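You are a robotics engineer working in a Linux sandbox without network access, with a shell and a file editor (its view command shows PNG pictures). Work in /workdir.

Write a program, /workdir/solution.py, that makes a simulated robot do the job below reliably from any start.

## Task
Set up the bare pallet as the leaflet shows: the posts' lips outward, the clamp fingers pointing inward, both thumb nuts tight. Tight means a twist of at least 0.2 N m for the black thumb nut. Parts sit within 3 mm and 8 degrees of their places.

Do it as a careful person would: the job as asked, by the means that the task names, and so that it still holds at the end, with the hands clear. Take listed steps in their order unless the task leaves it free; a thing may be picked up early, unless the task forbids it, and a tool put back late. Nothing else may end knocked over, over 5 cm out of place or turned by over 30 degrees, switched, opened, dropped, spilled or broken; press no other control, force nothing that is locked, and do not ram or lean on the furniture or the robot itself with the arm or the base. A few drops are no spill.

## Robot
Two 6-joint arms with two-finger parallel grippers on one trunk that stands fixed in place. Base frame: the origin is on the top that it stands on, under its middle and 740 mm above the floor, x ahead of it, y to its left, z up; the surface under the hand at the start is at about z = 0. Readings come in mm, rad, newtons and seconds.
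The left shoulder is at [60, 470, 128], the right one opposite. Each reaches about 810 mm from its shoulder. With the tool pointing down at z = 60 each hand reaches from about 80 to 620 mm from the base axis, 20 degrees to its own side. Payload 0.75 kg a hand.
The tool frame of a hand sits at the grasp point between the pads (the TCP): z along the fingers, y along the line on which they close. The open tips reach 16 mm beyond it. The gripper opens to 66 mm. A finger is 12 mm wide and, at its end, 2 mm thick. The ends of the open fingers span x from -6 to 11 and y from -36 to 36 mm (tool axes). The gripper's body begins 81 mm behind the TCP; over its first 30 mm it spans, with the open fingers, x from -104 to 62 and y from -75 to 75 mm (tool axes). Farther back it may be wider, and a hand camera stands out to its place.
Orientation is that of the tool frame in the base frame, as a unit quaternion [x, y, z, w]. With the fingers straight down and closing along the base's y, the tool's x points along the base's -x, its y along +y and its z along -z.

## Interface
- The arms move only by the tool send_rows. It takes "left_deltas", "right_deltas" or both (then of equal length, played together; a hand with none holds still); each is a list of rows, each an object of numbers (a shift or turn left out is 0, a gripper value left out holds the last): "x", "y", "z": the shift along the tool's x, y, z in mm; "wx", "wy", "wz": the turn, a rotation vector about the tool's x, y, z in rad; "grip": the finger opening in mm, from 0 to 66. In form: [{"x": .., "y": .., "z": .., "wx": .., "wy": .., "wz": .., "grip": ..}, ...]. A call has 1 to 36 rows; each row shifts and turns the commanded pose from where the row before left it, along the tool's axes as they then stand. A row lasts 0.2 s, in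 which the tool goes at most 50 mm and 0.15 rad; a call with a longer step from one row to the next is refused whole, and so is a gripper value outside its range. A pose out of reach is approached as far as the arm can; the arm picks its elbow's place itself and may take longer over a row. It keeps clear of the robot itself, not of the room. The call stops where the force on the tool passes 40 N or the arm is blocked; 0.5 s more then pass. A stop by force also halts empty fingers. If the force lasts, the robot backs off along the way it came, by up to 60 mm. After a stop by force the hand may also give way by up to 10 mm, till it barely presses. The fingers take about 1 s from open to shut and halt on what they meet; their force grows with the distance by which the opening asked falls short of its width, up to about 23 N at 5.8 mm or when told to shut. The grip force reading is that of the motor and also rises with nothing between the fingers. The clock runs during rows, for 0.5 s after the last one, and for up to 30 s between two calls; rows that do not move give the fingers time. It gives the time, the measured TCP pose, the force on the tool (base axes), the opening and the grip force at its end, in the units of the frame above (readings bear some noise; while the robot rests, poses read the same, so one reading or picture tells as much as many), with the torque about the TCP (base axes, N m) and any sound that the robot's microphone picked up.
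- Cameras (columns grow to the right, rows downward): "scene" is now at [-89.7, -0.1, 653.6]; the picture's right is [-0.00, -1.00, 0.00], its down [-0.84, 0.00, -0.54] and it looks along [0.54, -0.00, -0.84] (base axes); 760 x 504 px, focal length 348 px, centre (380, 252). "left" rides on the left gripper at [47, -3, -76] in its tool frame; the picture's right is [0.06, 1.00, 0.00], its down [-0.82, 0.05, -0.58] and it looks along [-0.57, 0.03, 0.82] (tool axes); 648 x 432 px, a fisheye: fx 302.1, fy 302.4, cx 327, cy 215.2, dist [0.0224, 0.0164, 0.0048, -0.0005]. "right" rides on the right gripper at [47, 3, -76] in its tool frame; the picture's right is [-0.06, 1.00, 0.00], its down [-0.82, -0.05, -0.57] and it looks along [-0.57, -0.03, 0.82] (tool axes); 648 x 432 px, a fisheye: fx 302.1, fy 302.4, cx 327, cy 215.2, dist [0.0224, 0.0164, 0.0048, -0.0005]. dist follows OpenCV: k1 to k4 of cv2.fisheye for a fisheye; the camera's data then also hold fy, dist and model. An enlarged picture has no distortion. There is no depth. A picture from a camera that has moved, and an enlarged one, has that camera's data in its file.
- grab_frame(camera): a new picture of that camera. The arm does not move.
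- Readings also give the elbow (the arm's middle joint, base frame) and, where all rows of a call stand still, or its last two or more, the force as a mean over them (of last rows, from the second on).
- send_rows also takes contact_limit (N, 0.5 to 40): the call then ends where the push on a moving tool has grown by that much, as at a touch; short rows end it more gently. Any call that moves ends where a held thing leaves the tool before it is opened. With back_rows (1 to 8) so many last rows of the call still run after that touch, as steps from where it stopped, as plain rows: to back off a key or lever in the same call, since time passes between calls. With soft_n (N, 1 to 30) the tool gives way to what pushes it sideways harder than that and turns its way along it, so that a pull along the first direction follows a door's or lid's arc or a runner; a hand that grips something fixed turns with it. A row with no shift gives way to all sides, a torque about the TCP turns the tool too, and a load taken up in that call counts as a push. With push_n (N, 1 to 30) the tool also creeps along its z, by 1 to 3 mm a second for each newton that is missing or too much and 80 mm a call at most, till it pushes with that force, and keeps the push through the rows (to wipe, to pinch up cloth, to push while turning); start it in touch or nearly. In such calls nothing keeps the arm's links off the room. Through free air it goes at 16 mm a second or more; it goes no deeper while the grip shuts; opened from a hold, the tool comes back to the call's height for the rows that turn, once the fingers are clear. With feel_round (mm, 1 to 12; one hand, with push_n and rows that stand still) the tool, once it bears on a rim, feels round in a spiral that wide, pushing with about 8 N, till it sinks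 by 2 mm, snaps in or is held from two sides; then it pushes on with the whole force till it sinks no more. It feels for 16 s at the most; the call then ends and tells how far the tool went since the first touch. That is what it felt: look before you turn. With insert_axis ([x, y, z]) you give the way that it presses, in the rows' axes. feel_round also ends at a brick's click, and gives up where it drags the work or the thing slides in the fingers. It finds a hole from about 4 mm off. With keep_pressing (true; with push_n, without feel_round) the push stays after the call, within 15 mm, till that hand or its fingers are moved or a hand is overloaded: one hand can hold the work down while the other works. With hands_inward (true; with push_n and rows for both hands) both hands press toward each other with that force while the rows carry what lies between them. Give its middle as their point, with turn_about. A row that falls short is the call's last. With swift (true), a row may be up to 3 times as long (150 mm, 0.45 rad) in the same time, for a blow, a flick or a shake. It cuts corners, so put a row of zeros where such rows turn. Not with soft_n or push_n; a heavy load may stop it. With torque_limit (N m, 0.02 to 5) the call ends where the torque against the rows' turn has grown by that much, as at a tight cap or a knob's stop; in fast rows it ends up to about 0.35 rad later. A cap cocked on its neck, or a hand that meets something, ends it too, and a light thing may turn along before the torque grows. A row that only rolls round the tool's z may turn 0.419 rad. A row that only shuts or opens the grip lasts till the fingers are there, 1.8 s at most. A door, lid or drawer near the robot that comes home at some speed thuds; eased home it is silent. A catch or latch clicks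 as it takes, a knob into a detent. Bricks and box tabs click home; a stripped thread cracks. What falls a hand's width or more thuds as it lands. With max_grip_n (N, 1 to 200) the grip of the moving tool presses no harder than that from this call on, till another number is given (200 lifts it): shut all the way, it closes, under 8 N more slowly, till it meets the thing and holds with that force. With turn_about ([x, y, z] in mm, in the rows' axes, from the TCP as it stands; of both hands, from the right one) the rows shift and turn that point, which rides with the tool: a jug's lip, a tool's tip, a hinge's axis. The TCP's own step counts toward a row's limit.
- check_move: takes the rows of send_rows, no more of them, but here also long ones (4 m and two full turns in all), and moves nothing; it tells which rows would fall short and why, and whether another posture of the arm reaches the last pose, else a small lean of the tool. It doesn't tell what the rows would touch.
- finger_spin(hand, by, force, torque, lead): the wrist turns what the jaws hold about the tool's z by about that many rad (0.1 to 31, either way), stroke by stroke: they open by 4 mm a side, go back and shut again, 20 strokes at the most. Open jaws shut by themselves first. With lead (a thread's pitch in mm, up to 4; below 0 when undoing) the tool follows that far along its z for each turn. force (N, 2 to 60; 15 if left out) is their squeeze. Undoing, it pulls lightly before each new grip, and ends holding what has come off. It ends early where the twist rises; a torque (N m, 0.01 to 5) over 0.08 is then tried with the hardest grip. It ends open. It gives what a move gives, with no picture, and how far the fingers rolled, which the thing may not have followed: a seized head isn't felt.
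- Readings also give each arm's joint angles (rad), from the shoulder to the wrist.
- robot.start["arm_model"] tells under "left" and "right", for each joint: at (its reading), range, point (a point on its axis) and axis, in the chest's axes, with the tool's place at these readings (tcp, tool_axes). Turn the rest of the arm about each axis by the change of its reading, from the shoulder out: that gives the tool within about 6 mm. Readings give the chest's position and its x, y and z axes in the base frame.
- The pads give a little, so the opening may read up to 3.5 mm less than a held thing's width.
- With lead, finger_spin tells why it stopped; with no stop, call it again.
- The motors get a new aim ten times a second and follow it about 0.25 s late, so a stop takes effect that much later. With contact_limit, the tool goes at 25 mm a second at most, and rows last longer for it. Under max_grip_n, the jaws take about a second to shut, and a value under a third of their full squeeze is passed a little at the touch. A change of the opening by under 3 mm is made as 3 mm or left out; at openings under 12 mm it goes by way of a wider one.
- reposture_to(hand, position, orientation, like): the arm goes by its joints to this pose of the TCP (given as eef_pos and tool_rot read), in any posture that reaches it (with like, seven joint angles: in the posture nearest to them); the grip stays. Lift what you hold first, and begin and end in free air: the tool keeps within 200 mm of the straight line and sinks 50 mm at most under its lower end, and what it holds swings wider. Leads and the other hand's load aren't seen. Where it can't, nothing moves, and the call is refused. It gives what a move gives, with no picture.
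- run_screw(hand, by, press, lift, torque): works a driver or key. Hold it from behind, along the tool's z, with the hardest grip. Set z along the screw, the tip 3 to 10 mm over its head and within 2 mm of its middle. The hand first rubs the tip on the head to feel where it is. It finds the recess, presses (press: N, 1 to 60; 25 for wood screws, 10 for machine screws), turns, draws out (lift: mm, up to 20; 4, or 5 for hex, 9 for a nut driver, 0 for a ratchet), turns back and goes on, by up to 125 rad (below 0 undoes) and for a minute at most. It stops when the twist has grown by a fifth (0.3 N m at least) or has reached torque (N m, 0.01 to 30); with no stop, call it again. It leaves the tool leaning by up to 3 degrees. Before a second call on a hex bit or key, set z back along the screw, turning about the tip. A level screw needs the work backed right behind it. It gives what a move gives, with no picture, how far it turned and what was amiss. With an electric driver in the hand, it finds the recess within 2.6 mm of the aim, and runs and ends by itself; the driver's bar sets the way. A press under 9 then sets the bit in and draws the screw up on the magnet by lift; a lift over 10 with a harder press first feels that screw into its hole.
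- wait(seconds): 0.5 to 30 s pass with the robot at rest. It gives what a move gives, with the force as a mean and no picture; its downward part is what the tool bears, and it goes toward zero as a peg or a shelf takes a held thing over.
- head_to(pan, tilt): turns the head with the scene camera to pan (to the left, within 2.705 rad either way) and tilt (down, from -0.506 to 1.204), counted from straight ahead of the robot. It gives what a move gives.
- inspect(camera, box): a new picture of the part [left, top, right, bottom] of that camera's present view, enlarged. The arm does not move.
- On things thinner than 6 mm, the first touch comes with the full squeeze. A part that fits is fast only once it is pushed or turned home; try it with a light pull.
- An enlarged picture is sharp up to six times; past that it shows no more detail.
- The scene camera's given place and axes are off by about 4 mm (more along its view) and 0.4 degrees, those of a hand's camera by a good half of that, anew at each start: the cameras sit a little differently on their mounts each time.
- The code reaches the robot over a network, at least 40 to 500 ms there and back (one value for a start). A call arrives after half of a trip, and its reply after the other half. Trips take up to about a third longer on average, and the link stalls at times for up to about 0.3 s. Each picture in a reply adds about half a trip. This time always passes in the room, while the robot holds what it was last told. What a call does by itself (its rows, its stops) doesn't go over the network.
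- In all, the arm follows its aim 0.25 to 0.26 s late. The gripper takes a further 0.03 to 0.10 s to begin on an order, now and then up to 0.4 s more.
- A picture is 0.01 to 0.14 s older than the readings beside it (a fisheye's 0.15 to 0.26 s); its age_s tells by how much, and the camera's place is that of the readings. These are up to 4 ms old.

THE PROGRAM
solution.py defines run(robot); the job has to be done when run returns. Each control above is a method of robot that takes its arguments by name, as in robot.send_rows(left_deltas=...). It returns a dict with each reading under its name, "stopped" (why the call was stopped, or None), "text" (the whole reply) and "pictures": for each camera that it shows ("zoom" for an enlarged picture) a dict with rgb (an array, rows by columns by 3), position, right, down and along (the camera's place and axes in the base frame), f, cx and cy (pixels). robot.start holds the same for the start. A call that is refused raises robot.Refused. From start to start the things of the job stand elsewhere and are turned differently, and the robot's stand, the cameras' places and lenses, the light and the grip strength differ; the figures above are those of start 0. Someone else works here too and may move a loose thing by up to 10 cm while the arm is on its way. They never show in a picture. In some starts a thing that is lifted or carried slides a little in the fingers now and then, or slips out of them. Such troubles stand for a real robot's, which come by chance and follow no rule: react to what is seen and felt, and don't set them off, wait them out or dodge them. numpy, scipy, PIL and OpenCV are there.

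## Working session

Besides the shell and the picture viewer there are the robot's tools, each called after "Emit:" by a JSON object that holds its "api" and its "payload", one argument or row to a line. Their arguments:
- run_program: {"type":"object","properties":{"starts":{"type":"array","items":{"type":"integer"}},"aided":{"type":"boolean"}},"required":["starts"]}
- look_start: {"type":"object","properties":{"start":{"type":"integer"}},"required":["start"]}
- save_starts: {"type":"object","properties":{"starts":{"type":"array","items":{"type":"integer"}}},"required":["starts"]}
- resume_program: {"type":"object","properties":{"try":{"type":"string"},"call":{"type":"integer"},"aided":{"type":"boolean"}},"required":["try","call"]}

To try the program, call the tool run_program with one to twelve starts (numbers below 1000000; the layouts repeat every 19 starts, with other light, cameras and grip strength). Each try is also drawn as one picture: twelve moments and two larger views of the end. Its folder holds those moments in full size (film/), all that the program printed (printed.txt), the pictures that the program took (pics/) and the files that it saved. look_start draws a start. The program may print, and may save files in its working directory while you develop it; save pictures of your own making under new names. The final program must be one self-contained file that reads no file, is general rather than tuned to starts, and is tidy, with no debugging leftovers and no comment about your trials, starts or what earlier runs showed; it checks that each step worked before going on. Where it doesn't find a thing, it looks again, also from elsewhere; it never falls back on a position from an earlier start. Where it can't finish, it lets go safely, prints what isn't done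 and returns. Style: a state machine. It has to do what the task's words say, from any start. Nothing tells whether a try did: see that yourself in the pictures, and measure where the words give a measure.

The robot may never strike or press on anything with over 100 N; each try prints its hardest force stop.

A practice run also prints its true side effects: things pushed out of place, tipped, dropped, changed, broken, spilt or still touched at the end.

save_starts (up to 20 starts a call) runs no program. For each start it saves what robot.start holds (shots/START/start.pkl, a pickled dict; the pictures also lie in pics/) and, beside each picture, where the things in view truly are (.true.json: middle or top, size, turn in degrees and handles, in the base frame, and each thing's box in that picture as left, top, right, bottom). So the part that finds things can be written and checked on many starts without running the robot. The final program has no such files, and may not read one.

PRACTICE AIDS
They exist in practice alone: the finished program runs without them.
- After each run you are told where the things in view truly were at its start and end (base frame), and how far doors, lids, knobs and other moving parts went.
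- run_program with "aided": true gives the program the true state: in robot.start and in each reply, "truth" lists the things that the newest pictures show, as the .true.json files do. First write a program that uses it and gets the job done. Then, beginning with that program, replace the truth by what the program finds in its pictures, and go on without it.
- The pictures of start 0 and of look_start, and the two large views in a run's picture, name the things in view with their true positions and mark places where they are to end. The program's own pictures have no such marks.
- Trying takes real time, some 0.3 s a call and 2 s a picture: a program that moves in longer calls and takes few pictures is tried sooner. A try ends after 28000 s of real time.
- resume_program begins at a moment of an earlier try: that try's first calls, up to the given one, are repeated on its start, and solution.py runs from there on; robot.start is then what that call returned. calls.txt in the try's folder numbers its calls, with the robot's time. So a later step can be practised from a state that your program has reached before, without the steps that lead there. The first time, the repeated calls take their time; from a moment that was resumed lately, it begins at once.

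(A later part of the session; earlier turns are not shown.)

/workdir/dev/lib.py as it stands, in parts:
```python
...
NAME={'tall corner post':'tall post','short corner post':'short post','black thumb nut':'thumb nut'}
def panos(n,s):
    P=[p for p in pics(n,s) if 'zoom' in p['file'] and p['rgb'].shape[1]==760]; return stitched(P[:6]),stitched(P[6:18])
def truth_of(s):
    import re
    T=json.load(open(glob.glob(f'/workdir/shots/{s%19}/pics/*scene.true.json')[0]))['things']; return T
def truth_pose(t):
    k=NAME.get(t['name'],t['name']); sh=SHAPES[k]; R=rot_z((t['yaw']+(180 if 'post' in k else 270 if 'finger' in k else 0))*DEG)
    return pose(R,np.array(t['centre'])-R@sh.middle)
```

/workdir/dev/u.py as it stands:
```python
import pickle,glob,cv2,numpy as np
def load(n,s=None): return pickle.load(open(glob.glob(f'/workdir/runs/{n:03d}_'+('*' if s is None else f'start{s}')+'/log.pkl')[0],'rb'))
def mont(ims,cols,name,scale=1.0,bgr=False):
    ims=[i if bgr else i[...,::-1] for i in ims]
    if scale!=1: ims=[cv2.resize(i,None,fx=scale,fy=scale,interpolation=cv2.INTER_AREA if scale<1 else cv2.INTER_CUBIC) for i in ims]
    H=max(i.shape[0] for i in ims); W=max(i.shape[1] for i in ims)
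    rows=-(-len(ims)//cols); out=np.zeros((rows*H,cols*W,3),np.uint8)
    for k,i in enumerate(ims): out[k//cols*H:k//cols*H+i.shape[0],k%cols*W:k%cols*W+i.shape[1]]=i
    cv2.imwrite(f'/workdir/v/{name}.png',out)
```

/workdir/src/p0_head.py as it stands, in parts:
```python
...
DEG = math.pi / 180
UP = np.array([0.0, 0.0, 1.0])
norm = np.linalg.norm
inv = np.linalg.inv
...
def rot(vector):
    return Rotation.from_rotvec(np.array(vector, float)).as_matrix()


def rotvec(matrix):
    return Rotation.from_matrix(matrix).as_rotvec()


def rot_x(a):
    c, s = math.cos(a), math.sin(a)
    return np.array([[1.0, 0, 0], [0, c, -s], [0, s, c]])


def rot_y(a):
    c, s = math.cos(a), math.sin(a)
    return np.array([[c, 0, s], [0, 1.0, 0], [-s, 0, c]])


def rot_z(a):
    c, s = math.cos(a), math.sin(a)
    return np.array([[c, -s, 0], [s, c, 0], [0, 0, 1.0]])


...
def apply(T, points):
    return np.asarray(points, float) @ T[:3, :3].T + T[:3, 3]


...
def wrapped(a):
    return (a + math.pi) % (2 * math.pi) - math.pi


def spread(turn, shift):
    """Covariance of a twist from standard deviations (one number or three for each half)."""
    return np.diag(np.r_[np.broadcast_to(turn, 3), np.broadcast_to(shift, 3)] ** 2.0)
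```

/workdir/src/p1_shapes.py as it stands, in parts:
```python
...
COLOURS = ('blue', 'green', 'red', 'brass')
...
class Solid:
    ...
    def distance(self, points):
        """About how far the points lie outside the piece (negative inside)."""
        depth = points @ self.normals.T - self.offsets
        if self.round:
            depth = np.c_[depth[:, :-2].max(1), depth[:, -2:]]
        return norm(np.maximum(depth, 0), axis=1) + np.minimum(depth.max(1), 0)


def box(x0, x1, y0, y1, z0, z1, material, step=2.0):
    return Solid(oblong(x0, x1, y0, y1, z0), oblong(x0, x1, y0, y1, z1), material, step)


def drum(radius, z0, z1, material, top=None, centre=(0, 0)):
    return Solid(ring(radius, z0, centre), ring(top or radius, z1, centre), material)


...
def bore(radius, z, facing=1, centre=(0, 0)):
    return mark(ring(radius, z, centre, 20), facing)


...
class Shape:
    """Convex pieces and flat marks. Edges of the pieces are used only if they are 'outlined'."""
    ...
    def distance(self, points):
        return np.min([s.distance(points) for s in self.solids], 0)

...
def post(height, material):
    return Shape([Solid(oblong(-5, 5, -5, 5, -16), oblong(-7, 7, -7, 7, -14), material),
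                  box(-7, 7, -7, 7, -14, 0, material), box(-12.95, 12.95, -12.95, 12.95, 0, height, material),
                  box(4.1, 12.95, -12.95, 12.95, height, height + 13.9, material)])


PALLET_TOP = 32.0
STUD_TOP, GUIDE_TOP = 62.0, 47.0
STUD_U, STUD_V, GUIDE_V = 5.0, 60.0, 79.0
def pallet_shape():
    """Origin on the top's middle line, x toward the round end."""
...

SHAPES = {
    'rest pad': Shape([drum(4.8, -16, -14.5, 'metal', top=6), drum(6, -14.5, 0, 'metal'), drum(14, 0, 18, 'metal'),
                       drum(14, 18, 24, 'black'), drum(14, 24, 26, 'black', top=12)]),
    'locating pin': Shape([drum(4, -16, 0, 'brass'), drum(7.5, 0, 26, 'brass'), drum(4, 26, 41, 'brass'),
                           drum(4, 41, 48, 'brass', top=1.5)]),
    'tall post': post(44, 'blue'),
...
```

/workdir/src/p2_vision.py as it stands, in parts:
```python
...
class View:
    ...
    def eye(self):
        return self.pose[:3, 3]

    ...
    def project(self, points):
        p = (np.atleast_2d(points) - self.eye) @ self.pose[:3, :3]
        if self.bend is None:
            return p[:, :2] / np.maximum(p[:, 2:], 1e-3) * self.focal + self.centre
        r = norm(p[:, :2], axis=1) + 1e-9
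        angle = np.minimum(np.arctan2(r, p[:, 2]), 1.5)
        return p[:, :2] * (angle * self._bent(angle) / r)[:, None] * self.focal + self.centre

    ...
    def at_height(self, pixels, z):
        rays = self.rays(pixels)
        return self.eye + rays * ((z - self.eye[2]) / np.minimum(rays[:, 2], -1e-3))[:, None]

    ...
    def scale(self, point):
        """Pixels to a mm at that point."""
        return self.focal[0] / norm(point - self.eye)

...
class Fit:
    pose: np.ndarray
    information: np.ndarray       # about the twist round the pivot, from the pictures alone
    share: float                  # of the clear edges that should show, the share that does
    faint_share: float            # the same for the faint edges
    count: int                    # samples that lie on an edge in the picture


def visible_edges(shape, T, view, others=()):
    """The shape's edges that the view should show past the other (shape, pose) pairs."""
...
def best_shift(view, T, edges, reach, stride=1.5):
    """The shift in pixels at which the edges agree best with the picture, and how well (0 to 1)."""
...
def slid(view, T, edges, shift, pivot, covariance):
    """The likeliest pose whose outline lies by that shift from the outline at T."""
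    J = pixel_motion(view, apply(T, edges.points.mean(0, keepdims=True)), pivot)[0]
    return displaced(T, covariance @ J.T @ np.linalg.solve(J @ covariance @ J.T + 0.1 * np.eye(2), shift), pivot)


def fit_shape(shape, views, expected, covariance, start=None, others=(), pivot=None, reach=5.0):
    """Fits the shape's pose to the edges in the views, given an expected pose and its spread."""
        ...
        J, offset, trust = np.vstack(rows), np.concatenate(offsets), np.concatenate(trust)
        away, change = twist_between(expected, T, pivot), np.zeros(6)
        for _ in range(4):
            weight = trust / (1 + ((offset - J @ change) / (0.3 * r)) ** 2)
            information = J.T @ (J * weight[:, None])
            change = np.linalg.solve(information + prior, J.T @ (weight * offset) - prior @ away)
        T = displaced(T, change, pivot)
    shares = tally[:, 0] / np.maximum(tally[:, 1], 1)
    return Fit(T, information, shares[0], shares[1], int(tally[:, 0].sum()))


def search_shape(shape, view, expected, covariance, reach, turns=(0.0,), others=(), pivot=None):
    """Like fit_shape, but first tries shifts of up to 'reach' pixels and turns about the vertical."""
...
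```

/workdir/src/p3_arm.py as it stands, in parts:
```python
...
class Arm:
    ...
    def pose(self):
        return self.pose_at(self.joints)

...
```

View /workdir/v/t0.png

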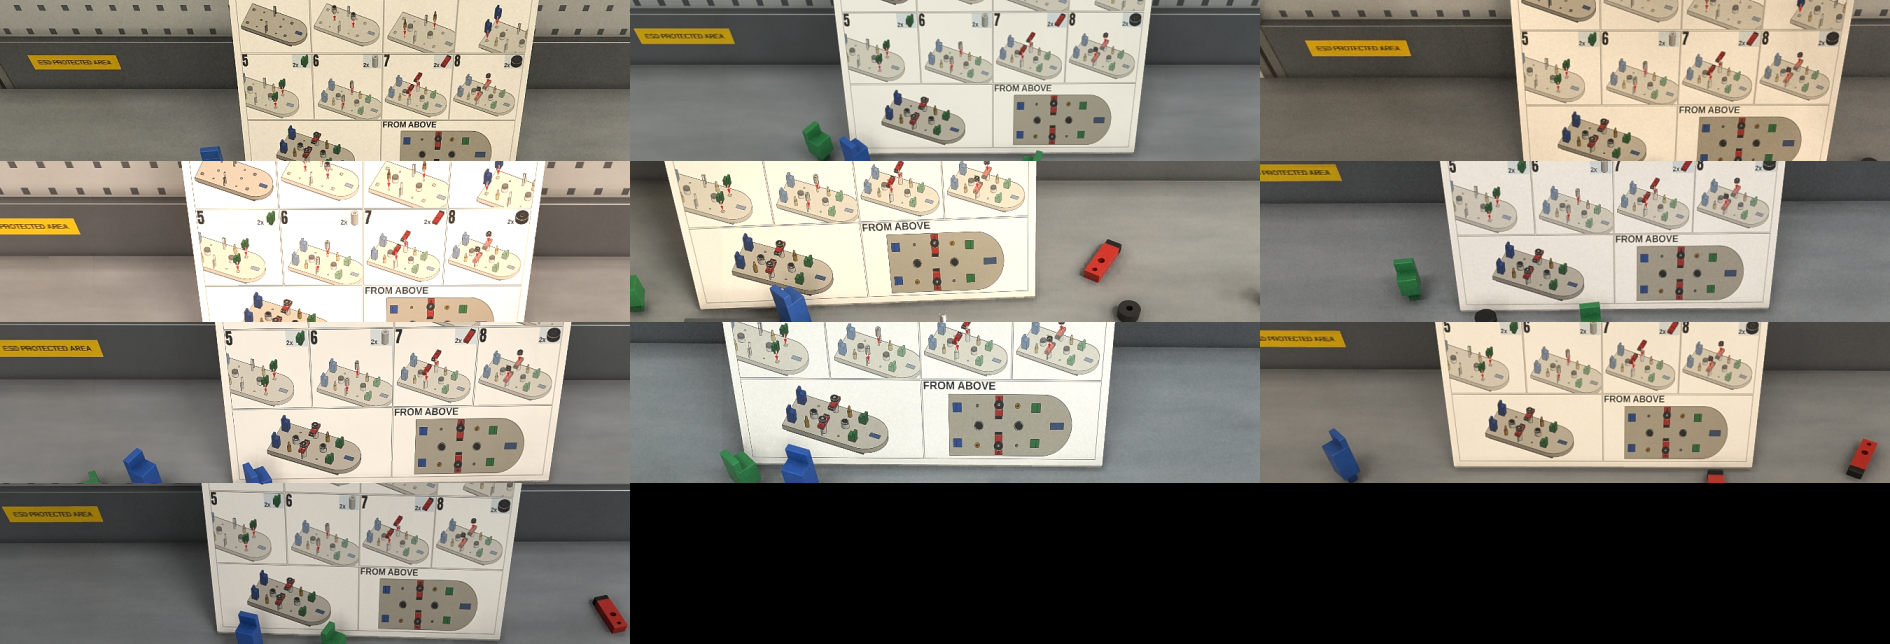

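```bash
cd /workdir/dev; python3 - <<'E'
p='/workdir/src/p1_shapes.py'; s=open(p).read()
a=s.index("SHAPES = {")
s=s[:a]+'''@dataclass(eq=False)
class Kind:
    """A kind of thing. Its frame has z up as it sits on the pallet, and its origin on what bears it."""
    name: str
    shape: Shape
    cue: str                      # the colour by which it is spotted
    rests: tuple                  # directions in its frame that can point down
    closings: tuple = None        # headings in its frame along which fingers can take it; None: any
    width: float = 0.0            # between the fingers
    grips: tuple = ()             # points between the fingertips
    entry: float = 16.0           # how far over its seat it comes clear of its hole or stud
    seats: tuple = ()             # its places in the pallet's frame

    @property
    def round(self):
        return self.closings is None


def seats(*places, z=0.0):
    return tuple(pose(rot_z(turn * DEG), (u, v, z)) for u, v, turn in places)


X, Y = np.eye(3)[:2]
SQUARE = (0, 90 * DEG, 180 * DEG, 270 * DEG)
STUDS = ((STUD_U, -STUD_V, 90), (STUD_U, STUD_V, -90))
PALLET = pallet_shape()
LEAFLET = Shape([box(0, 3, -210, 210, 0, 297, 'white', 50)])
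LEAFLET_LEAN = 30 * DEG
BLOCK_TOP = 22.0
BLOCK = Kind('block', Shape([box(-58, 58, -58, 58, 0, BLOCK_TOP, 'slate', 5)]), 'slate', (-UP,), SQUARE)
PAD = Kind('rest pad', Shape([drum(4.8, -16, -14.5, 'metal', top=6), drum(6, -14.5, 0, 'metal'), drum(14, 0, 18, 'metal'),
                              drum(14, 18, 24, 'black'), drum(14, 24, 26, 'black', top=12)]),
           'plain', (-UP, X, UP), None, 28, ((0, 0, 13),), seats=seats((-55, 0, 0), (65, 0, 0)))
PIN = Kind('locating pin', Shape([drum(4, -16, 0, 'brass'), drum(7.5, 0, 26, 'brass'), drum(4, 26, 41, 'brass'),
                                  drum(4, 41, 48, 'brass', top=1.5)]),
           'brass', (-UP, X), None, 15, ((0, 0, 14),), seats=seats((-60, -58, 0), (60, 58, 0)))
TALL_POST = Kind('tall post', post(44, 'blue'), 'blue', (-UP, X, -X, Y, -Y), SQUARE, 26, ((0, 0, 22), (0, 0, 32)),
                 seats=seats((-120, -52, 180), (-120, 52, 180)))
SHORT_POST = Kind('short post', post(26, 'green'), 'green', (-UP, X, -X, Y, -Y), SQUARE, 26, ((0, 0, 14),),
                  seats=seats((115, -52, 0), (115, 52, 0)))
SLEEVE = Kind('spacer sleeve', Shape([drum(10, 0, 36, 'metal')], [bore(4.55, 36), bore(4.55, 0, -1)]),
              'plain', (-UP, X), None, 20, ((0, 0, 22),), STUD_TOP, seats(*STUDS))
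CLAMP = Kind('clamp finger', Shape([box(-26.85, 32, -10.85, 10.85, 0, 12, 'red'), box(32, 41.5, -10.5, 10.5, 0.6, 11.4, 'black')],
                                   [bore(r, z, facing, (x, 0)) for r, x in ((4.93, 0), (3.5, -19)) for z, facing in ((12, 1), (0, -1))]),
             'red', (-UP, Y), (0, 180 * DEG), 21.7, ((4, 0, 10),), STUD_TOP - 36, seats(*STUDS, z=36))
NUT = Kind('thumb nut', Shape([drum(8, 0, 3, 'black'), drum(13.9, 3, 15, 'black')], [bore(4.37, 15), bore(4.37, 0, -1)]),
           'plain', (-UP, UP, X), None, 28, ((0, 0, 11.5),), STUD_TOP - 48, seats(*STUDS, z=48))
PARTS = (PAD, PIN, TALL_POST, SHORT_POST, SLEEVE, CLAMP, NUT)      # in the leaflet's order


'''
open(p,'w').write(s)
open('/workdir/dev/lib.py','a').write("KINDS={k.name:k for k in PARTS}; SHAPES={k.name:k.shape for k in PARTS}\n")
E
cat > ../src/p4_survey.py <<'E'
# ------------------------------------------------------------------ what stands where on the bench

BENCH_LEVEL = 128.0               # the brightness to which the bare bench is scaled in a survey
BENCH_NEAR, BENCH_SIDE = -50.0, 600.0
MAST = Shape([drum(55, 0, 15, 'black'), box(-40, 40, -42, 42, 0, 70, 'black', 50), drum(28, 0, 600, 'black')])
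ARM_BASE = Shape([drum(125, 0, 22, 'black'), drum(88, 0, 130, 'black')])


@dataclass(eq=False)
class Thing:
    kind: Kind
    pose: np.ndarray
    seat: np.ndarray = None       # the place in the pallet's frame that it has been fitted to
    failures: int = 0

    @property
    def middle(self):
        return apply(self.pose, self.kind.shape.middle)


def resting(kind, down, turn=0.0, place=(0, 0, 0)):
    """The pose in which that direction of the kind points down, with its middle over the place."""
    R = rot_z(turn) @ (rot_x(math.pi) if down[2] > 0.5 else rot(np.cross(down, -UP) * math.pi / 2))
    middle, lowest = R @ kind.shape.middle, -(kind.shape.corners @ down).max()
    return pose(R, np.subtract(place, [middle[0], middle[1], lowest]))


def turns_of(kind, down, step):
    """The turns about the vertical that differ for a thing that rests so."""
    if kind.round and abs(down[2]) > 0.5:
        return [0.0]
    return np.arange(0, math.pi / 2 if kind is BLOCK else 2 * math.pi, step)


def merit(fit):
    """How well a fitted shape explains the picture, up to 1."""
    return (fit.count + 0.5 * fit.faint_count) / (fit.total + 0.5 * fit.faint_total + 4)


class Spots:
    """Where a view shows each colour that the parts are spotted by."""

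    def __init__(self, view):
        self.view, self.step = view, max(1, round(1.5 * view.scale(view.at_height(view.size / 2, 0)[0])))
        small = view.image[::self.step, ::self.step]
        rows, columns = np.indices(small.shape[:2]) * self.step
        self.ground = view.at_height(np.c_[columns.ravel(), rows.ravel()], 0).reshape(small.shape)
        self.inside = (self.ground[..., 0] > BENCH_NEAR) & (abs(self.ground[..., 1]) < BENCH_SIDE)
        self.level = np.median(small[self.inside & (self.ground[..., 0] < 600)], 0)
        r, g, b = np.moveaxis(small / self.level, 2, 0)
        grey = (r + g + b) / 3
        around = cv2.medianBlur(np.clip(100 * grey, 1, 255).astype(np.uint8), 41) / 100
        self.masks = {'blue': (b > 1.8 * r) & (b > 1.3 * g) & (b > 0.3), 'green': (g > 1.5 * r) & (g > 1.3 * b) & (g > 0.25),
                      'red': (r > 2 * g) & (r > 2 * b) & (r > 0.4), 'brass': (r > 2 * b) & (g > 1.6 * b) & (r < 2 * g) & (r > 0.25)}
        neutral = np.maximum(r, b) < 1.3 * np.minimum(r, b)
        self.masks.update(slate=neutral & (abs(grey - 0.55) < 0.11), white=neutral & (grey > 1.2),
                          plain=neutral & (abs(grey / around - 1) > 0.17))
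        self.bare = neutral & (abs(grey - 0.95) < 0.27)

    def covered(self, items, grow=3):
        """The pixels that the (shape, pose) pairs cover."""
        mask = np.zeros(self.inside.shape, np.uint8)
        for shape, T in items:
            for solid in shape.solids:
                corners = (self.view.project(apply(T, solid.corners)) / self.step).clip(-5000, 5000)
                cv2.fillConvexPoly(mask, cv2.convexHull(np.rint(corners).astype(np.int32)), 1)
        return cv2.dilate(mask, np.ones((2 * grow + 1,) * 2, np.uint8)) > 0

    def strongest(self, mask, size):
        """The pixel round which the mask is densest, over about 'size' mm, and how dense it is there."""
        density = cv2.GaussianBlur(mask.astype(np.float32), (0, 0), size / 1.6)
        _, most, _, where = cv2.minMaxLoc(density)
        return np.array(where) * float(self.step), most

    def patches(self, cue, smallest):
        """The ground points under each patch of that colour."""
        count, labels, stats, _ = cv2.connectedComponentsWithStats((self.masks[cue] & self.inside).astype(np.uint8))
        return [self.ground[labels == k] for k in range(1, count) if stats[k, cv2.CC_STAT_AREA] > smallest]


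class Bench:
    """What is known of the bench. The pallet, as first seen from the head, fixes the frame."""

    def __init__(self, shoulders):
        self.robot = [(MAST, np.eye(4))] + [(ARM_BASE, pose(None, (*s[:2], 0))) for s in shoulders]
        self.pallet = self.head_camera = self.leaflet = None
        self.wall = 900.0
        self.things = []
        self.refuted = []         # (kind, place) where a closer look found no such thing

    def others(self, but=None):
        return [(PALLET, self.pallet)] + [(t.kind.shape, t.pose) for t in self.things if t is not but]

    def missing(self, kind):
        return (len(kind.seats) or 2) - sum(t.kind is kind for t in self.things)

    def floor_under(self, point):
        """The height of what would bear a thing at that point."""
        bearers = [(PALLET, self.pallet, PALLET_TOP)]
        bearers += [(BLOCK.shape, t.pose, BLOCK_TOP) for t in self.things if t.kind is BLOCK]
        return max([top for shape, T, top in bearers if shape.solids[0].distance(apply(inv(T), [[*point[:2], 10]]))[0] < 0] + [0.0])

    # ---- from the head

    def survey(self, view):
        """Brings all up to date from a view of the whole bench. Tells whether the pallet showed."""
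        if self.head_camera is not None:
            view.pose = self.head_camera
        spots = Spots(view)
        view.image *= (BENCH_LEVEL / spots.level).astype(np.float32)
        if not self.find_pallet(view, spots):
            return False
        spots = Spots(view)
        self.find_furniture(spots)
        for thing in [t for t in self.things if t.seat is None]:
            fit = fit_shape(thing.kind.shape, [view], thing.pose, spread([0.5 * DEG, 0.5 * DEG, 3 * DEG], [3, 3, 0.5]),
                            others=self.others(thing), reach=5)
            if merit(fit) < 0.5:
                self.things.remove(thing)
        self.search(spots)
        return True

    def find_pallet(self, view, spots):
        others = self.others()[1:]
        for guess in self.pallet_guesses(view, spots):
            on_bench = spread([0.001 * DEG, 0.001 * DEG, 3 * DEG], [10, 10, 0.01])
            start = search_shape(PALLET, view, guess, on_bench, 20, np.linspace(-2, 2, 5) * DEG, others).pose
            fit = fit_shape(PALLET, [view], guess, on_bench, start, others, reach=8)
            if self.head_camera is None:
                seen = fit_shape(PALLET, [view], fit.pose, spread(0.5 * DEG, 4), pivot=view.eye, reach=8)
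                if seen.share > 0.7:
                    view.pose = self.head_camera = fit.pose @ inv(seen.pose) @ view.pose
                    fit.share = seen.share
            if fit.share > 0.7:
                self.pallet = fit.pose
                for thing in self.things:
                    thing.pose = thing.pose if thing.seat is None else self.pallet @ thing.seat
                return True
        return False

    def pallet_guesses(self, view, spots):
        if self.pallet is not None:
            yield self.pallet
        for patch in sorted(spots.patches('white', 4000), key=lambda points: points[:, 0].mean()):
            top = view.eye + (patch - view.eye) * (1 - PALLET_TOP / view.eye[2])
            middle, sides, angle = cv2.minAreaRect(top[:, :2].astype(np.float32))
            for turn in (0, 180):
                R = rot_z((angle + turn + 90 * (sides[1] > sides[0])) * DEG)
                yield pose(R, np.r_[middle, PALLET_TOP] - R[:, 0] * PALLET.middle[0])

    def find_furniture(self, spots):
        """Finds the wall behind the bench and the foot of the leaflet."""
        x = spots.ground[..., 0]
        for near in np.arange(self.pallet[0, 3] + 150, 1000, 5):
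            strip = spots.inside & (abs(x - near) < 5)
            if not strip.any() or spots.bare[strip].mean() < 0.15:
                self.wall = near
                break
        spots.inside &= ~spots.covered([(PALLET, self.pallet)]) & (x < self.wall)
        for patch in spots.patches('white', 1500):
            bins = np.rint(patch[:, 1] / 10)
            foot = np.array([patch[bins == k][patch[bins == k, 0].argmin(), :2] for k in np.unique(bins)])
            middle = foot[np.argsort(foot[:, 0])[:len(foot) * 2 // 3]]
            sideways, forward = cv2.fitLine(middle[:, ::-1].astype(np.float32), cv2.DIST_L1, 0, 0.01, 0.01).ravel()[:2]
            R = rot_z(-math.atan(forward / sideways))
            local = foot @ R[:2, :2]
            front = np.median((middle @ R[:2, :2])[:, 0])
            span = local[local[:, 0] < front + 12, 1]
            if np.ptp(span) > 250:
                self.leaflet = pose(R @ rot_y(LEAFLET_LEAN), R @ [front, (span.min() + span.max()) / 2, 0])
        spots.inside = (x > BENCH_NEAR) & (x < self.wall + 40) & (abs(spots.ground[..., 1]) < BENCH_SIDE)

    # ---- from any camera

    def search(self, spots, shut_out=()):
        """Looks for the missing things: first on the bare bench, then on the pallet and blocks too."""
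        fixed = [*self.robot, *shut_out] + ([(LEAFLET, self.leaflet)] if self.leaflet is not None else [])
        for thorough, cue in [(False, cue) for cue in ('slate', *COLOURS, 'plain')] + [(True, 'plain')]:
            kinds = [kind for kind in (BLOCK, *PARTS) if kind.cue == cue]
            if not any(map(self.missing, kinds)):
                continue
            known = [item for item in self.others() if item[0] not in (PALLET, BLOCK.shape) or cue in ('slate', 'plain') and not thorough]
            mask = spots.masks[cue] & spots.inside & ~spots.covered(fixed, 1) & ~spots.covered(known)
            size, least = (25, 0.5) if cue == 'slate' else (5, 0.15)
            for _ in range(40):
                pixel, density = spots.strongest(mask, size)
                if density < least or not any(map(self.missing, kinds)):
                    break
                thing = self.identify(spots.view, kinds, pixel)
                if thing and self.missing(thing.kind):
                    self.things.append(thing)
                    mask &= ~spots.covered([(thing.kind.shape, thing.pose)])
                cv2.circle(mask.view(np.uint8), tuple(int(p / spots.step) for p in pixel), size + 2, 0, -1)

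    def poses_at(self, view, kind, pixel):
        """The poses in which a thing of that kind could rest with its middle at the pixel."""
        for floor in (0.0, BLOCK_TOP, PALLET_TOP)[:1 if kind is BLOCK else 3]:
            for down in kind.rests:
                for sunk in {0.0, kind.shape.corners[:, 2].min() if floor and down[2] < 0 else 0.0}:
                    height = apply(resting(kind, down), kind.shape.middle)[2] + floor + sunk
                    x, y, _ = view.at_height(pixel, height)[0]
                    if kind is BLOCK or self.floor_under((x, y)) == floor:
                        yield from (resting(kind, down, turn, (x, y, floor + sunk))
                                    for turn in turns_of(kind, down, (6 if kind is BLOCK else 15) * DEG))

    def identify(self, view, kinds, pixel):
        """The thing of one of these kinds that best explains the picture round the pixel, if any does."""
        place = view.at_height(pixel, 20)[0]
        others = [(shape, T) for shape, T in self.others() if norm(apply(T, shape.middle) - place) < shape.radius + 110]
        loose, fits = spread([1 * DEG, 1 * DEG, 15 * DEG], [20, 20, 0.7]), []
        for kind in kinds:
            if any(kind is k and norm(p[:2] - place[:2]) < 25 for k, p in self.refuted):
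                continue
            reach, trials = view.scale(place) * (30 if kind is BLOCK else 16), []
            for T in self.poses_at(view, kind, pixel):
                edges = visible_edges(kind.shape, T, view, others)
                shift, score = best_shift(view, T, edges, reach, max(1.5, reach / 16))
                trials.append((score * len(edges) / (len(edges) + 15), T, edges, shift))
            for score, T, edges, shift in sorted(trials, key=lambda trial: -trial[0])[:6]:
                if score > 0.15:
                    start = slid(view, T, edges, shift, apply(T, kind.shape.middle), loose)
                    fit = fit_shape(kind.shape, [view], T, loose, start, others)
                    fits.append((merit(fit), Thing(kind, fit.pose), fit))
        best, thing, fit = max(fits, key=lambda found: found[0], default=(0, None, None))
        if DEBUG is not None: DEBUG.append((pixel, fits))
        return thing if best > 0.5 else None
DEBUG = None


E
python3 - <<'E'
p='/workdir/src/p2_vision.py'; s=open(p).read()
s=s.replace("""    share: float                  # of the clear edges that should show, the share that does
    faint_share: float            # the same for the faint edges
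    count: int                    # samples that lie on an edge in the picture
""","""    share: float                  # of the clear edges that should show, the share that does
    count: int
    total: int
    faint_count: int
    faint_total: int
""").replace("Fit(T, information, shares[0], shares[1], int(tally[:, 0].sum()))","Fit(T, information, shares[0], *tally.ravel())")
open(p,'w').write(s)
E
cat > c6.py <<'E'
import lib,sys
from lib import *
for s in map(int,sys.argv[1:]):
    v,_=panos(19,s); B=Bench([(60,470,128),(60,-470,128)]); lib.DEBUG=[]
    t=time.time(); ok=B.survey(v); t=time.time()-t
    print('START',s,ok,'%.1fs'%t,B.pallet[:3,3],math.atan2(B.pallet[1,0],B.pallet[0,0])/DEG,'wall',B.wall,'leaf',None if B.leaflet is None else B.leaflet[:3,3],'missing',[k.name for k in (BLOCK,*PARTS) if B.missing(k)])
    T=truth_of(s)
    for px,fits in lib.DEBUG:
        if not fits: print('  ',px,'nothing'); continue
        fits=sorted(fits,key=lambda f:-f[0]); m,th,f=fits[0]
        tt=min(T,key=lambda t:norm(np.array(t['centre'])-th.middle)); d=th.middle-tt['centre']; k=NAME.get(tt['name'],tt['name'])
        dy=wrapped(math.atan2(th.pose[1,0],th.pose[0,0])-math.atan2(*truth_pose(tt)[1::-1,0]))/DEG if k in SHAPES and not th.kind.round else 0
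        riv=[g for g in fits if g[1].kind is not th.kind or (norm(rotvec(g[1].pose[:3,:3].T@th.pose[:3,:3]))>.5 and not (th.kind.round and g[1].pose[:3,2]@th.pose[:3,2]>.9))]
        good=k.split()[-1]==th.kind.name.split()[-1] and norm(d)<8 and abs(dy)<10 and (th.pose[2,2]>.9)==(not tt['tilt'])
        if not good or m<.65 or (riv and riv[0][0]>m-.07): print('  ','ok ' if good else 'BAD',px,th.kind.name,'%.2f'%m,'%d/%d %d/%d'%(f.count,f.total,f.faint_count,f.faint_total),'up %.1f'%th.pose[2,2],k,d.round(),round(dy),'| rival',(riv[0][1].kind.name,round(riv[0][0],2),round(riv[0][1].pose[2,2],1)) if riv else '')
E
python3 c6.py 19 23
```

```text
START 19 True 10.5s [383.63  48.93  32.  ] -89.99768553975952 wall 793.6286215265535 leaf [ -49.82 -229.76    0.  ] missing ['short post', 'clamp finger']
   BAD [720. 328.] block 0.97 100/100 50/50 up 1.0 rest pad [-73.  98. -10.] -103 | rival ('block', np.float64(0.97), np.float64(1.0))
   ok  [804. 230.] tall post 0.75 97/128 75/96 up 1.0 tall post [-6. -2. -0.] 1 | rival ('tall post', np.float64(0.7), np.float64(0.0))
   BAD [1220.  246.] spacer sleeve 0.57 12/20 58/96 up -0.0 spacer sleeve [  40. -116.   -8.] 0 | rival ('spacer sleeve', np.float64(0.57), np.float64(0.0))
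   BAD [1260.  122.] thumb nut 0.53 42/86 45/62 up 0.0 spacer sleeve [ 275. -191.   -4.] 0 | rival ('spacer sleeve', np.float64(0.49), np.float64(-0.0))
   BAD [620. 120.] rest pad 0.33 8/60 79/164 up 1.0 tall post [227. 260. -16.] 0 | rival ('rest pad', np.float64(0.32), np.float64(-0.0))
   BAD [590. 120.] rest pad 0.27 12/38 58/221 up -0.0 tall post [222. 294. -23.] 0 | rival ('rest pad', np.float64(0.26), np.float64(-1.0))
   BAD [1234.  184.] spacer sleeve 0.49 12/20 46/96 up 0.0 spacer sleeve [ 176. -144.   -8.] 0 | rival ('spacer sleeve', np.float64(0.49), np.float64(-0.0))
   BAD [646. 120.] rest pad 0.33 12/46 84/226 up -0.0 tall post [226. 246. -23.] 0 | rival ('rest pad', np.float64(0.32), np.float64(-1.0))
   BAD [1246.  142.] thumb nut 0.60 46/86 53/62 up 0.0 spacer sleeve [ 224. -153.   -4.] 0 | rival ('spacer sleeve', np.float64(0.6), np.float64(-0.0))
   BAD [564. 120.] rest pad 0.29 11/37 65/221 up -0.0 tall post [225. 324. -23.] 0 | rival ('rest pad', np.float64(0.29), np.float64(-0.0))
   BAD [1238.  162.] spacer sleeve 0.60 11/20 64/96 up 0.0 spacer sleeve [ 189. -146.   -8.] 0 | rival ('spacer sleeve', np.float64(0.6), np.float64(-0.0))
   BAD [670. 122.] rest pad 0.28 6/48 77/214 up -1.0 tall post [225. 195. -16.] 0 | rival ('rest pad', np.float64(0.27), np.float64(0.0))
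   BAD [496. 850.] spacer sleeve 0.54 10/20 57/95 up 0.0 pin block [-243.  145.   -1.] 0 | rival ('spacer sleeve', np.float64(0.54), np.float64(-0.0))
START 23 True 59.2s [385.37  55.21  32.  ] -89.87499855463821 wall 800.3680866033369 leaf [ -49.42 -230.18    0.  ] missing ['clamp finger', 'thumb nut']
   BAD [610. 432.] block 0.70 66/100 48/50 up 1.0 locating pin [-33. -29. -27.] 90 | rival ('block', np.float64(0.21), np.float64(1.0))
   ok  [638. 274.] block 0.77 70/94 50/50 up 1.0 post block [-5.  6. -0.] 0 | rival ('block', np.float64(0.77), np.float64(1.0))
   ok  [444. 254.] tall post 0.92 145/148 71/87 up 1.0 tall post [-4.  6. -0.] -1 | rival ('tall post', np.float64(0.88), np.float64(1.0))
   BAD [712. 126.] clamp finger 0.39 62/156 26/66 up 0.0 tall post [119.  59. -26.] 28 | rival ('clamp finger', np.float64(0.33), np.float64(-0.0))
   BAD [698. 156.] clamp finger 0.41 58/157 37/51 up 1.0 tall post [113.  65. -31.] -152 | rival ('clamp finger', np.float64(0.34), np.float64(0.0))
   BAD [452. 336.] rest pad 0.88 68/68 134/162 up 1.0 rest pad [-6.  6. -0.] 0 | rival ('rest pad', np.float64(0.54), np.float64(0.0))
   BAD [676. 190.] spacer sleeve 0.53 0/0 39/66 up -0.0 tall post [ 42.  61. -27.] 0 | rival ('spacer sleeve', np.float64(0.53), np.float64(0.0))
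   BAD [544.  30.] spacer sleeve 0.38 12/20 30/96 up 0.0 short post [235.  23. -18.] 0 | rival ('spacer sleeve', np.float64(0.38), np.float64(-0.0))
   BAD [786. 194.] rest pad 0.48 25/52 81/159 up -0.0 tall post [ 51. -18. -23.] 0 | rival ('rest pad', np.float64(0.47), np.float64(0.0))
   BAD [570. 140.] thumb nut 0.32 25/88 29/60 up 0.0 short post [ 54. -44. -14.] 0 | rival ('spacer sleeve', np.float64(0.32), np.float64(-0.0))
   BAD [566.  84.] rest pad 0.38 25/70 67/164 up 0.0 short post [152. -24. -14.] 0 | rival ('rest pad', np.float64(0.36), np.float64(0.0))
   BAD [604. 200.] thumb nut 0.47 36/88 42/60 up -0.0 short post [ -6. -76. -14.] 0 | rival ('thumb nut', np.float64(0.46), np.float64(0.0))
   BAD [862. 692.] rest pad 0.40 0/0 42/98 up 0.0 rest pad [ 4. 18. -7.] 0 | rival ('rest pad', np.float64(0.38), np.float64(-1.0))
   BAD [584. 174.] spacer sleeve 0.41 7/20 45/95 up 0.0 short post [ 17. -64. -18.] 0 | rival ('spacer sleeve', np.float64(0.41), np.float64(-0.0))
   BAD [568. 114.] spacer sleeve 0.33 9/20 29/96 up -0.0 short post [107. -11. -18.] 0 | rival ('spacer sleeve', np.float64(0.33), np.float64(0.0))
   BAD [1400.  196.] rest pad 0.43 13/48 111/213 up -1.0 spacer sleeve [-6. 12.  3.] 0 | rival ('rest pad', np.float64(0.41), np.float64(0.0))
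   BAD [562.  52.] spacer sleeve 0.57 16/20 50/96 up 0.0 short post [182. -13. -18.] 0 | rival ('spacer sleeve', np.float64(0.57), np.float64(-0.0))
   BAD [716. 356.] rest pad 0.31 5/49 75/166 up 0.0 locating pin [ 27. -40. -24.] 0 | rival ('spacer sleeve', np.float64(0.3), np.float64(0.0))
   BAD [712. 568.] rest pad 0.45 12/17 14/42 up -1.0 short post [-2. 15. -7.] 0 | rival ('rest pad', np.float64(0.44), np.float64(-0.0))
   BAD [778. 156.] spacer sleeve 0.53 11/20 55/96 up 0.0 tall post [ 75. -11. -27.] 0 | rival ('spacer sleeve', np.float64(0.53), np.float64(-0.0))
   BAD [658. 158.] rest pad 0.58 16/40 147/220 up 0.0 tall post [ 93.  78. -23.] 0 | rival ('spacer sleeve', np.float64(0.58), np.float64(0.0))
   BAD [766. 198.] spacer sleeve 0.67 0/0 50/67 up 0.0 tall post [ 60.  -4. -27.] 0 | rival ('spacer sleeve', np.float64(0.67), np.float64(-0.0))
   BAD [756. 142.] rest pad 0.54 37/56 80/167 up 0.0 tall post [ 93.   7. -23.] 0 | rival ('rest pad', np.float64(0.47), np.float64(-0.0))
   BAD [626.  50.] spacer sleeve 0.63 12/20 67/96 up -0.0 short post [207. -62. -18.] 0 | rival ('spacer sleeve', np.float64(0.63), np.float64(0.0))
   BAD [554.  12.] thumb nut 0.54 35/74 44/54 up 0.0 short post [243.  13. -14.] 0 | rival ('rest pad', np.float64(0.35), np.float64(0.0))
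   BAD [730.  30.] spacer sleeve 0.57 13/20 56/96 up -0.0 tall post [245.  51. -27.] 0 | rival ('spacer sleeve', np.float64(0.57), np.float64(0.0))
   BAD [522.  26.] spacer sleeve 0.15 6/17 7/82 up -0.0 short post [225.  33. -18.] 0 | rival ('spacer sleeve', np.float64(0.15), np.float64(0.0))
   BAD [574. 158.] spacer sleeve 0.35 11/20 29/96 up -0.0 short post [ 47. -33. -18.] 0 | rival ('spacer sleeve', np.float64(0.35), np.float64(0.0))
   BAD [718.  52.] rest pad 0.71 49/63 114/163 up -0.0 tall post [229.  42. -23.] 0 | rival ('spacer sleeve', np.float64(0.59), np.float64(0.0))
   BAD [678. 170.] rest pad 0.62 22/44 150/215 up 0.0 tall post [ 91.  75. -23.] 0 | rival ('thumb nut', np.float64(0.62), np.float64(0.0))
   BAD [926. 904.] spacer sleeve 0.55 8/20 63/95 up -0.0 rest pad [-138.  -26.  -11.] 0 | rival ('spacer sleeve', np.float64(0.55), np.float64(0.0))
   BAD [948. 940.] spacer sleeve 0.57 8/20 66/95 up 0.0 rest pad [-138.  -26.  -11.] 0 | rival ('spacer sleeve', np.float64(0.53), np.float64(0.0))
   BAD [624. 208.] rest pad 0.41 2/15 93/199 up -1.0 post block [78. 42. 10.] 0 | rival ('rest pad', np.float64(0.39), np.float64(0.0))
   BAD [718. 332.] spacer sleeve 0.35 11/20 26/90 up 0.0 locating pin [ 49. -43. -28.] 0 | rival ('spacer sleeve', np.float64(0.35), np.float64(-0.0))
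   BAD [742. 168.] spacer sleeve 0.65 12/20 66/91 up 0.0 tall post [ 80.  31. -27.] 0 | rival ('spacer sleeve', np.float64(0.65), np.float64(-0.0))
   BAD [638.  28.] spacer sleeve 0.62 12/20 65/96 up 0.0 short post [207. -62. -18.] 0 | rival ('spacer sleeve', np.float64(0.62), np.float64(-0.0))
   BAD [726. 298.] spacer sleeve 0.31 9/20 24/89 up -0.0 tall post [-58.  -1. -27.] 0 | rival ('spacer sleeve', np.float64(0.31), np.float64(0.0))
   BAD [662. 132.] spacer sleeve 0.62 11/20 67/96 up 0.0 short post [  62. -118.  -18.] 0 | rival ('spacer sleeve', np.float64(0.62), np.float64(-0.0))
   BAD [910. 940.] spacer sleeve 0.54 10/20 57/95 up 0.0 rest pad [-145.  -17.  -11.] 0 | rival ('spacer sleeve', np.float64(0.54), np.float64(-0.0))
   BAD [1940.  940.] spacer sleeve 0.43 9/20 44/96 up 0.0 clamp finger [-372. -170.    4.] 0 | rival ('spacer sleeve', np.float64(0.43), np.float64(-0.0))
   BAD [1584.   22.] rest pad 0.54 5/5 107/200 up -0.0 spacer sleeve [ 242. -220.   -4.] 0 | rival ('thumb nut', np.float64(0.52), np.float64(-0.0))
   BAD [700. 118.] spacer sleeve 0.65 12/20 69/96 up 0.0 tall post [128.  61. -27.] 0 | rival ('spacer sleeve', np.float64(0.65), np.float64(-0.0))
   BAD [688. 140.] spacer sleeve 0.62 15/20 57/93 up 1.0 tall post [ 85.  57. -19.] 0 | rival ('rest pad', np.float64(0.62), np.float64(0.0))
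   BAD [748.  48.] spacer sleeve 0.69 19/20 62/96 up -0.0 tall post [225.  38. -27.] 0 | rival ('spacer sleeve', np.float64(0.69), np.float64(0.0))
   BAD [756. 424.] rest pad 0.26 6/70 61/138 up 1.0 short post [98.  6.  9.] 0 | rival ('thumb nut', np.float64(0.2), np.float64(-1.0))
   BAD [786. 194.] rest pad 0.48 25/52 81/159 up -0.0 tall post [ 51. -18. -23.] 0 | rival ('rest pad', np.float64(0.47), np.float64(0.0))
   BAD [570. 140.] thumb nut 0.32 25/88 29/60 up 0.0 short post [ 54. -44. -14.] 0 | rival ('spacer sleeve', np.float64(0.32), np.float64(-0.0))
   BAD [712. 358.] spacer sleeve 0.32 9/20 26/91 up 0.0 locating pin [ 31. -43. -28.] 0 | rival ('spacer sleeve', np.float64(0.32), np.float64(-0.0))
   BAD [604. 200.] thumb nut 0.47 36/88 42/60 up -0.0 short post [ -6. -76. -14.] 0 | rival ('thumb nut', np.float64(0.46), np.float64(0.0))
   BAD [776. 258.] rest pad 0.79 0/0 56/63 up 0.0 tall post [-38. -41. -23.] 0 | rival ('spacer sleeve', np.float64(0.76), np.float64(0.0))
   BAD [566.  94.] rest pad 0.40 16/46 96/220 up -0.0 short post [131. -33. -14.] 0 | rival ('thumb nut', np.float64(0.33), np.float64(0.0))
   BAD [798. 454.] rest pad 0.57 0/0 61/99 up -0.0 short post [111. -14. -14.] 0 | rival ('rest pad', np.float64(0.55), np.float64(0.0))
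   BAD [862. 692.] rest pad 0.40 0/0 42/98 up 0.0 rest pad [ 4. 18. -7.] 0 | rival ('rest pad', np.float64(0.38), np.float64(-1.0))
   BAD [744. 400.] spacer sleeve 0.73 0/0 27/29 up -0.0 locating pin [-25. -73. -28.] 0 | rival ('spacer sleeve', np.float64(0.73), np.float64(0.0))
   BAD [584. 174.] spacer sleeve 0.41 7/20 45/95 up 0.0 short post [ 17. -64. -18.] 0 | rival ('spacer sleeve', np.float64(0.41), np.float64(-0.0))
   BAD [596. 342.] rest pad 0.31 3/13 24/64 up 0.0 locating pin [ 38.  15. -24.] 0 | rival ('rest pad', np.float64(0.3), np.float64(-0.0))
   BAD [678. 342.] rest pad 0.45 0/4 50/94 up -0.0 locating pin [ 28.  -2. -24.] 0 | rival ('spacer sleeve', np.float64(0.34), np.float64(1.0))
   BAD [1400.  196.] rest pad 0.43 13/48 111/213 up -1.0 spacer sleeve [-6. 12.  3.] 0 | rival ('rest pad', np.float64(0.41), np.float64(0.0))
   BAD [536.  30.] rest pad 0.31 0/19 66/165 up -0.0 short post [228.  12. -14.] 0 | rival ('thumb nut', np.float64(0.29), np.float64(0.0))
   BAD [528. 492.] spacer sleeve 0.54 0/2 34/51 up 0.0 locating pin [-90.  11. -28.] 0 | rival ('spacer sleeve', np.float64(0.54), np.float64(-0.0))
   BAD [568. 118.] spacer sleeve 0.33 9/20 29/96 up 0.0 short post [101. -13. -18.] 0 | rival ('spacer sleeve', np.float64(0.33), np.float64(-0.0))
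   BAD [746. 372.] spacer sleeve 0.71 0/0 25/27 up 0.0 locating pin [ 16. -73. -28.] 0 | rival ('spacer sleeve', np.float64(0.71), np.float64(-0.0))
   BAD [680. 486.] spacer sleeve 0.41 6/20 34/65 up 0.0 locating pin [-77. -21. -28.] 0 | rival ('spacer sleeve', np.float64(0.41), np.float64(-0.0))
   BAD [824. 454.] rest pad 0.53 0/0 58/102 up -0.0 spacer sleeve [ 54. 106.  -4.] 0 | rival ('thumb nut', np.float64(0.43), np.float64(0.0))
   BAD [754. 314.] rest pad 0.45 0/0 43/88 up -0.0 tall post [-92. -35. -23.] 0 | rival ('rest pad', np.float64(0.32), np.float64(0.0))
   BAD [736. 432.] spacer sleeve 0.55 13/18 25/48 up 0.0 locating pin [-39. -75. -28.] 0 | rival ('spacer sleeve', np.float64(0.55), np.float64(-0.0))
   BAD [762. 280.] rest pad 0.70 0/0 53/68 up 0.0 tall post [-50. -35. -23.] 0 | rival ('rest pad', np.float64(0.35), np.float64(0.0))
   BAD [782. 388.] rest pad 0.41 2/36 119/223 up 0.0 locating pin [-29. -86.   8.] 0 | rival ('thumb nut', np.float64(0.35), np.float64(0.0))
   BAD [642. 488.] rest pad 0.38 5/16 65/156 up 0.0 locating pin [-86.   3. -24.] 0 | rival ('rest pad', np.float64(0.33), np.float64(-0.0))
   BAD [712. 568.] rest pad 0.45 12/17 14/42 up -1.0 short post [-2. 15. -7.] 0 | rival ('rest pad', np.float64(0.44), np.float64(-0.0))
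   BAD [556. 496.] spacer sleeve 0.59 0/0 16/19 up -0.0 locating pin [-81.  12. -28.] 0 | rival ('spacer sleeve', np.float64(0.59), np.float64(0.0))
   BAD [574. 342.] thumb nut 0.35 14/32 8/31 up 0.0 locating pin [ 33.  23. -24.] 0 | rival ('rest pad', np.float64(0.34), np.float64(-0.0))
   BAD [770. 446.] rest pad 0.64 0/0 61/88 up 0.0 locating pin [-45. -88. -24.] 0 | rival ('rest pad', np.float64(0.63), np.float64(0.0))
   BAD [778. 156.] spacer sleeve 0.53 11/20 55/96 up 0.0 tall post [ 75. -11. -27.] 0 | rival ('spacer sleeve', np.float64(0.53), np.float64(-0.0))
   BAD [850. 452.] rest pad 0.58 0/0 63/101 up 0.0 spacer sleeve [54. 89. -4.] 0 | rival ('rest pad', np.float64(0.53), np.float64(0.0))
   BAD [658. 158.] rest pad 0.58 16/40 147/220 up 0.0 tall post [ 93.  78. -23.] 0 | rival ('spacer sleeve', np.float64(0.58), np.float64(0.0))
   BAD [588. 308.] spacer sleeve 0.35 14/20 21/91 up 0.0 post block [-35.  40.  21.] 0 | rival ('spacer sleeve', np.float64(0.35), np.float64(-0.0))
   BAD [666. 308.] rest pad 0.34 14/66 74/163 up -0.0 locating pin [39. -5. -2.] 0 | rival ('spacer sleeve', np.float64(0.32), np.float64(1.0))
   BAD [616. 490.] rest pad 0.30 1/24 56/138 up 0.0 locating pin [-86.  11. -24.] 0 | rival ('thumb nut', np.float64(0.28), np.float64(-0.0))
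   BAD [766. 198.] spacer sleeve 0.67 0/0 50/67 up 0.0 tall post [ 60.  -4. -27.] 0 | rival ('spacer sleeve', np.float64(0.67), np.float64(-0.0))
   BAD [618. 342.] rest pad 0.29 17/26 23/134 up -0.0 post block [-52.  26.   3.] 0 | rival ('rest pad', np.float64(0.27), np.float64(-0.0))
   BAD [796. 280.] spacer sleeve 0.42 11/20 38/95 up -0.0 tall post [-69. -47.   5.] 0 | rival ('spacer sleeve', np.float64(0.42), np.float64(0.0))
   BAD [750. 344.] rest pad 0.49 0/0 47/88 up -0.0 locating pin [ 40. -77. -24.] 0 | rival ('thumb nut', np.float64(0.29), np.float64(0.0))
   BAD [756. 142.] rest pad 0.54 37/56 80/167 up 0.0 tall post [ 93.   7. -23.] 0 | rival ('rest pad', np.float64(0.47), np.float64(-0.0))
```

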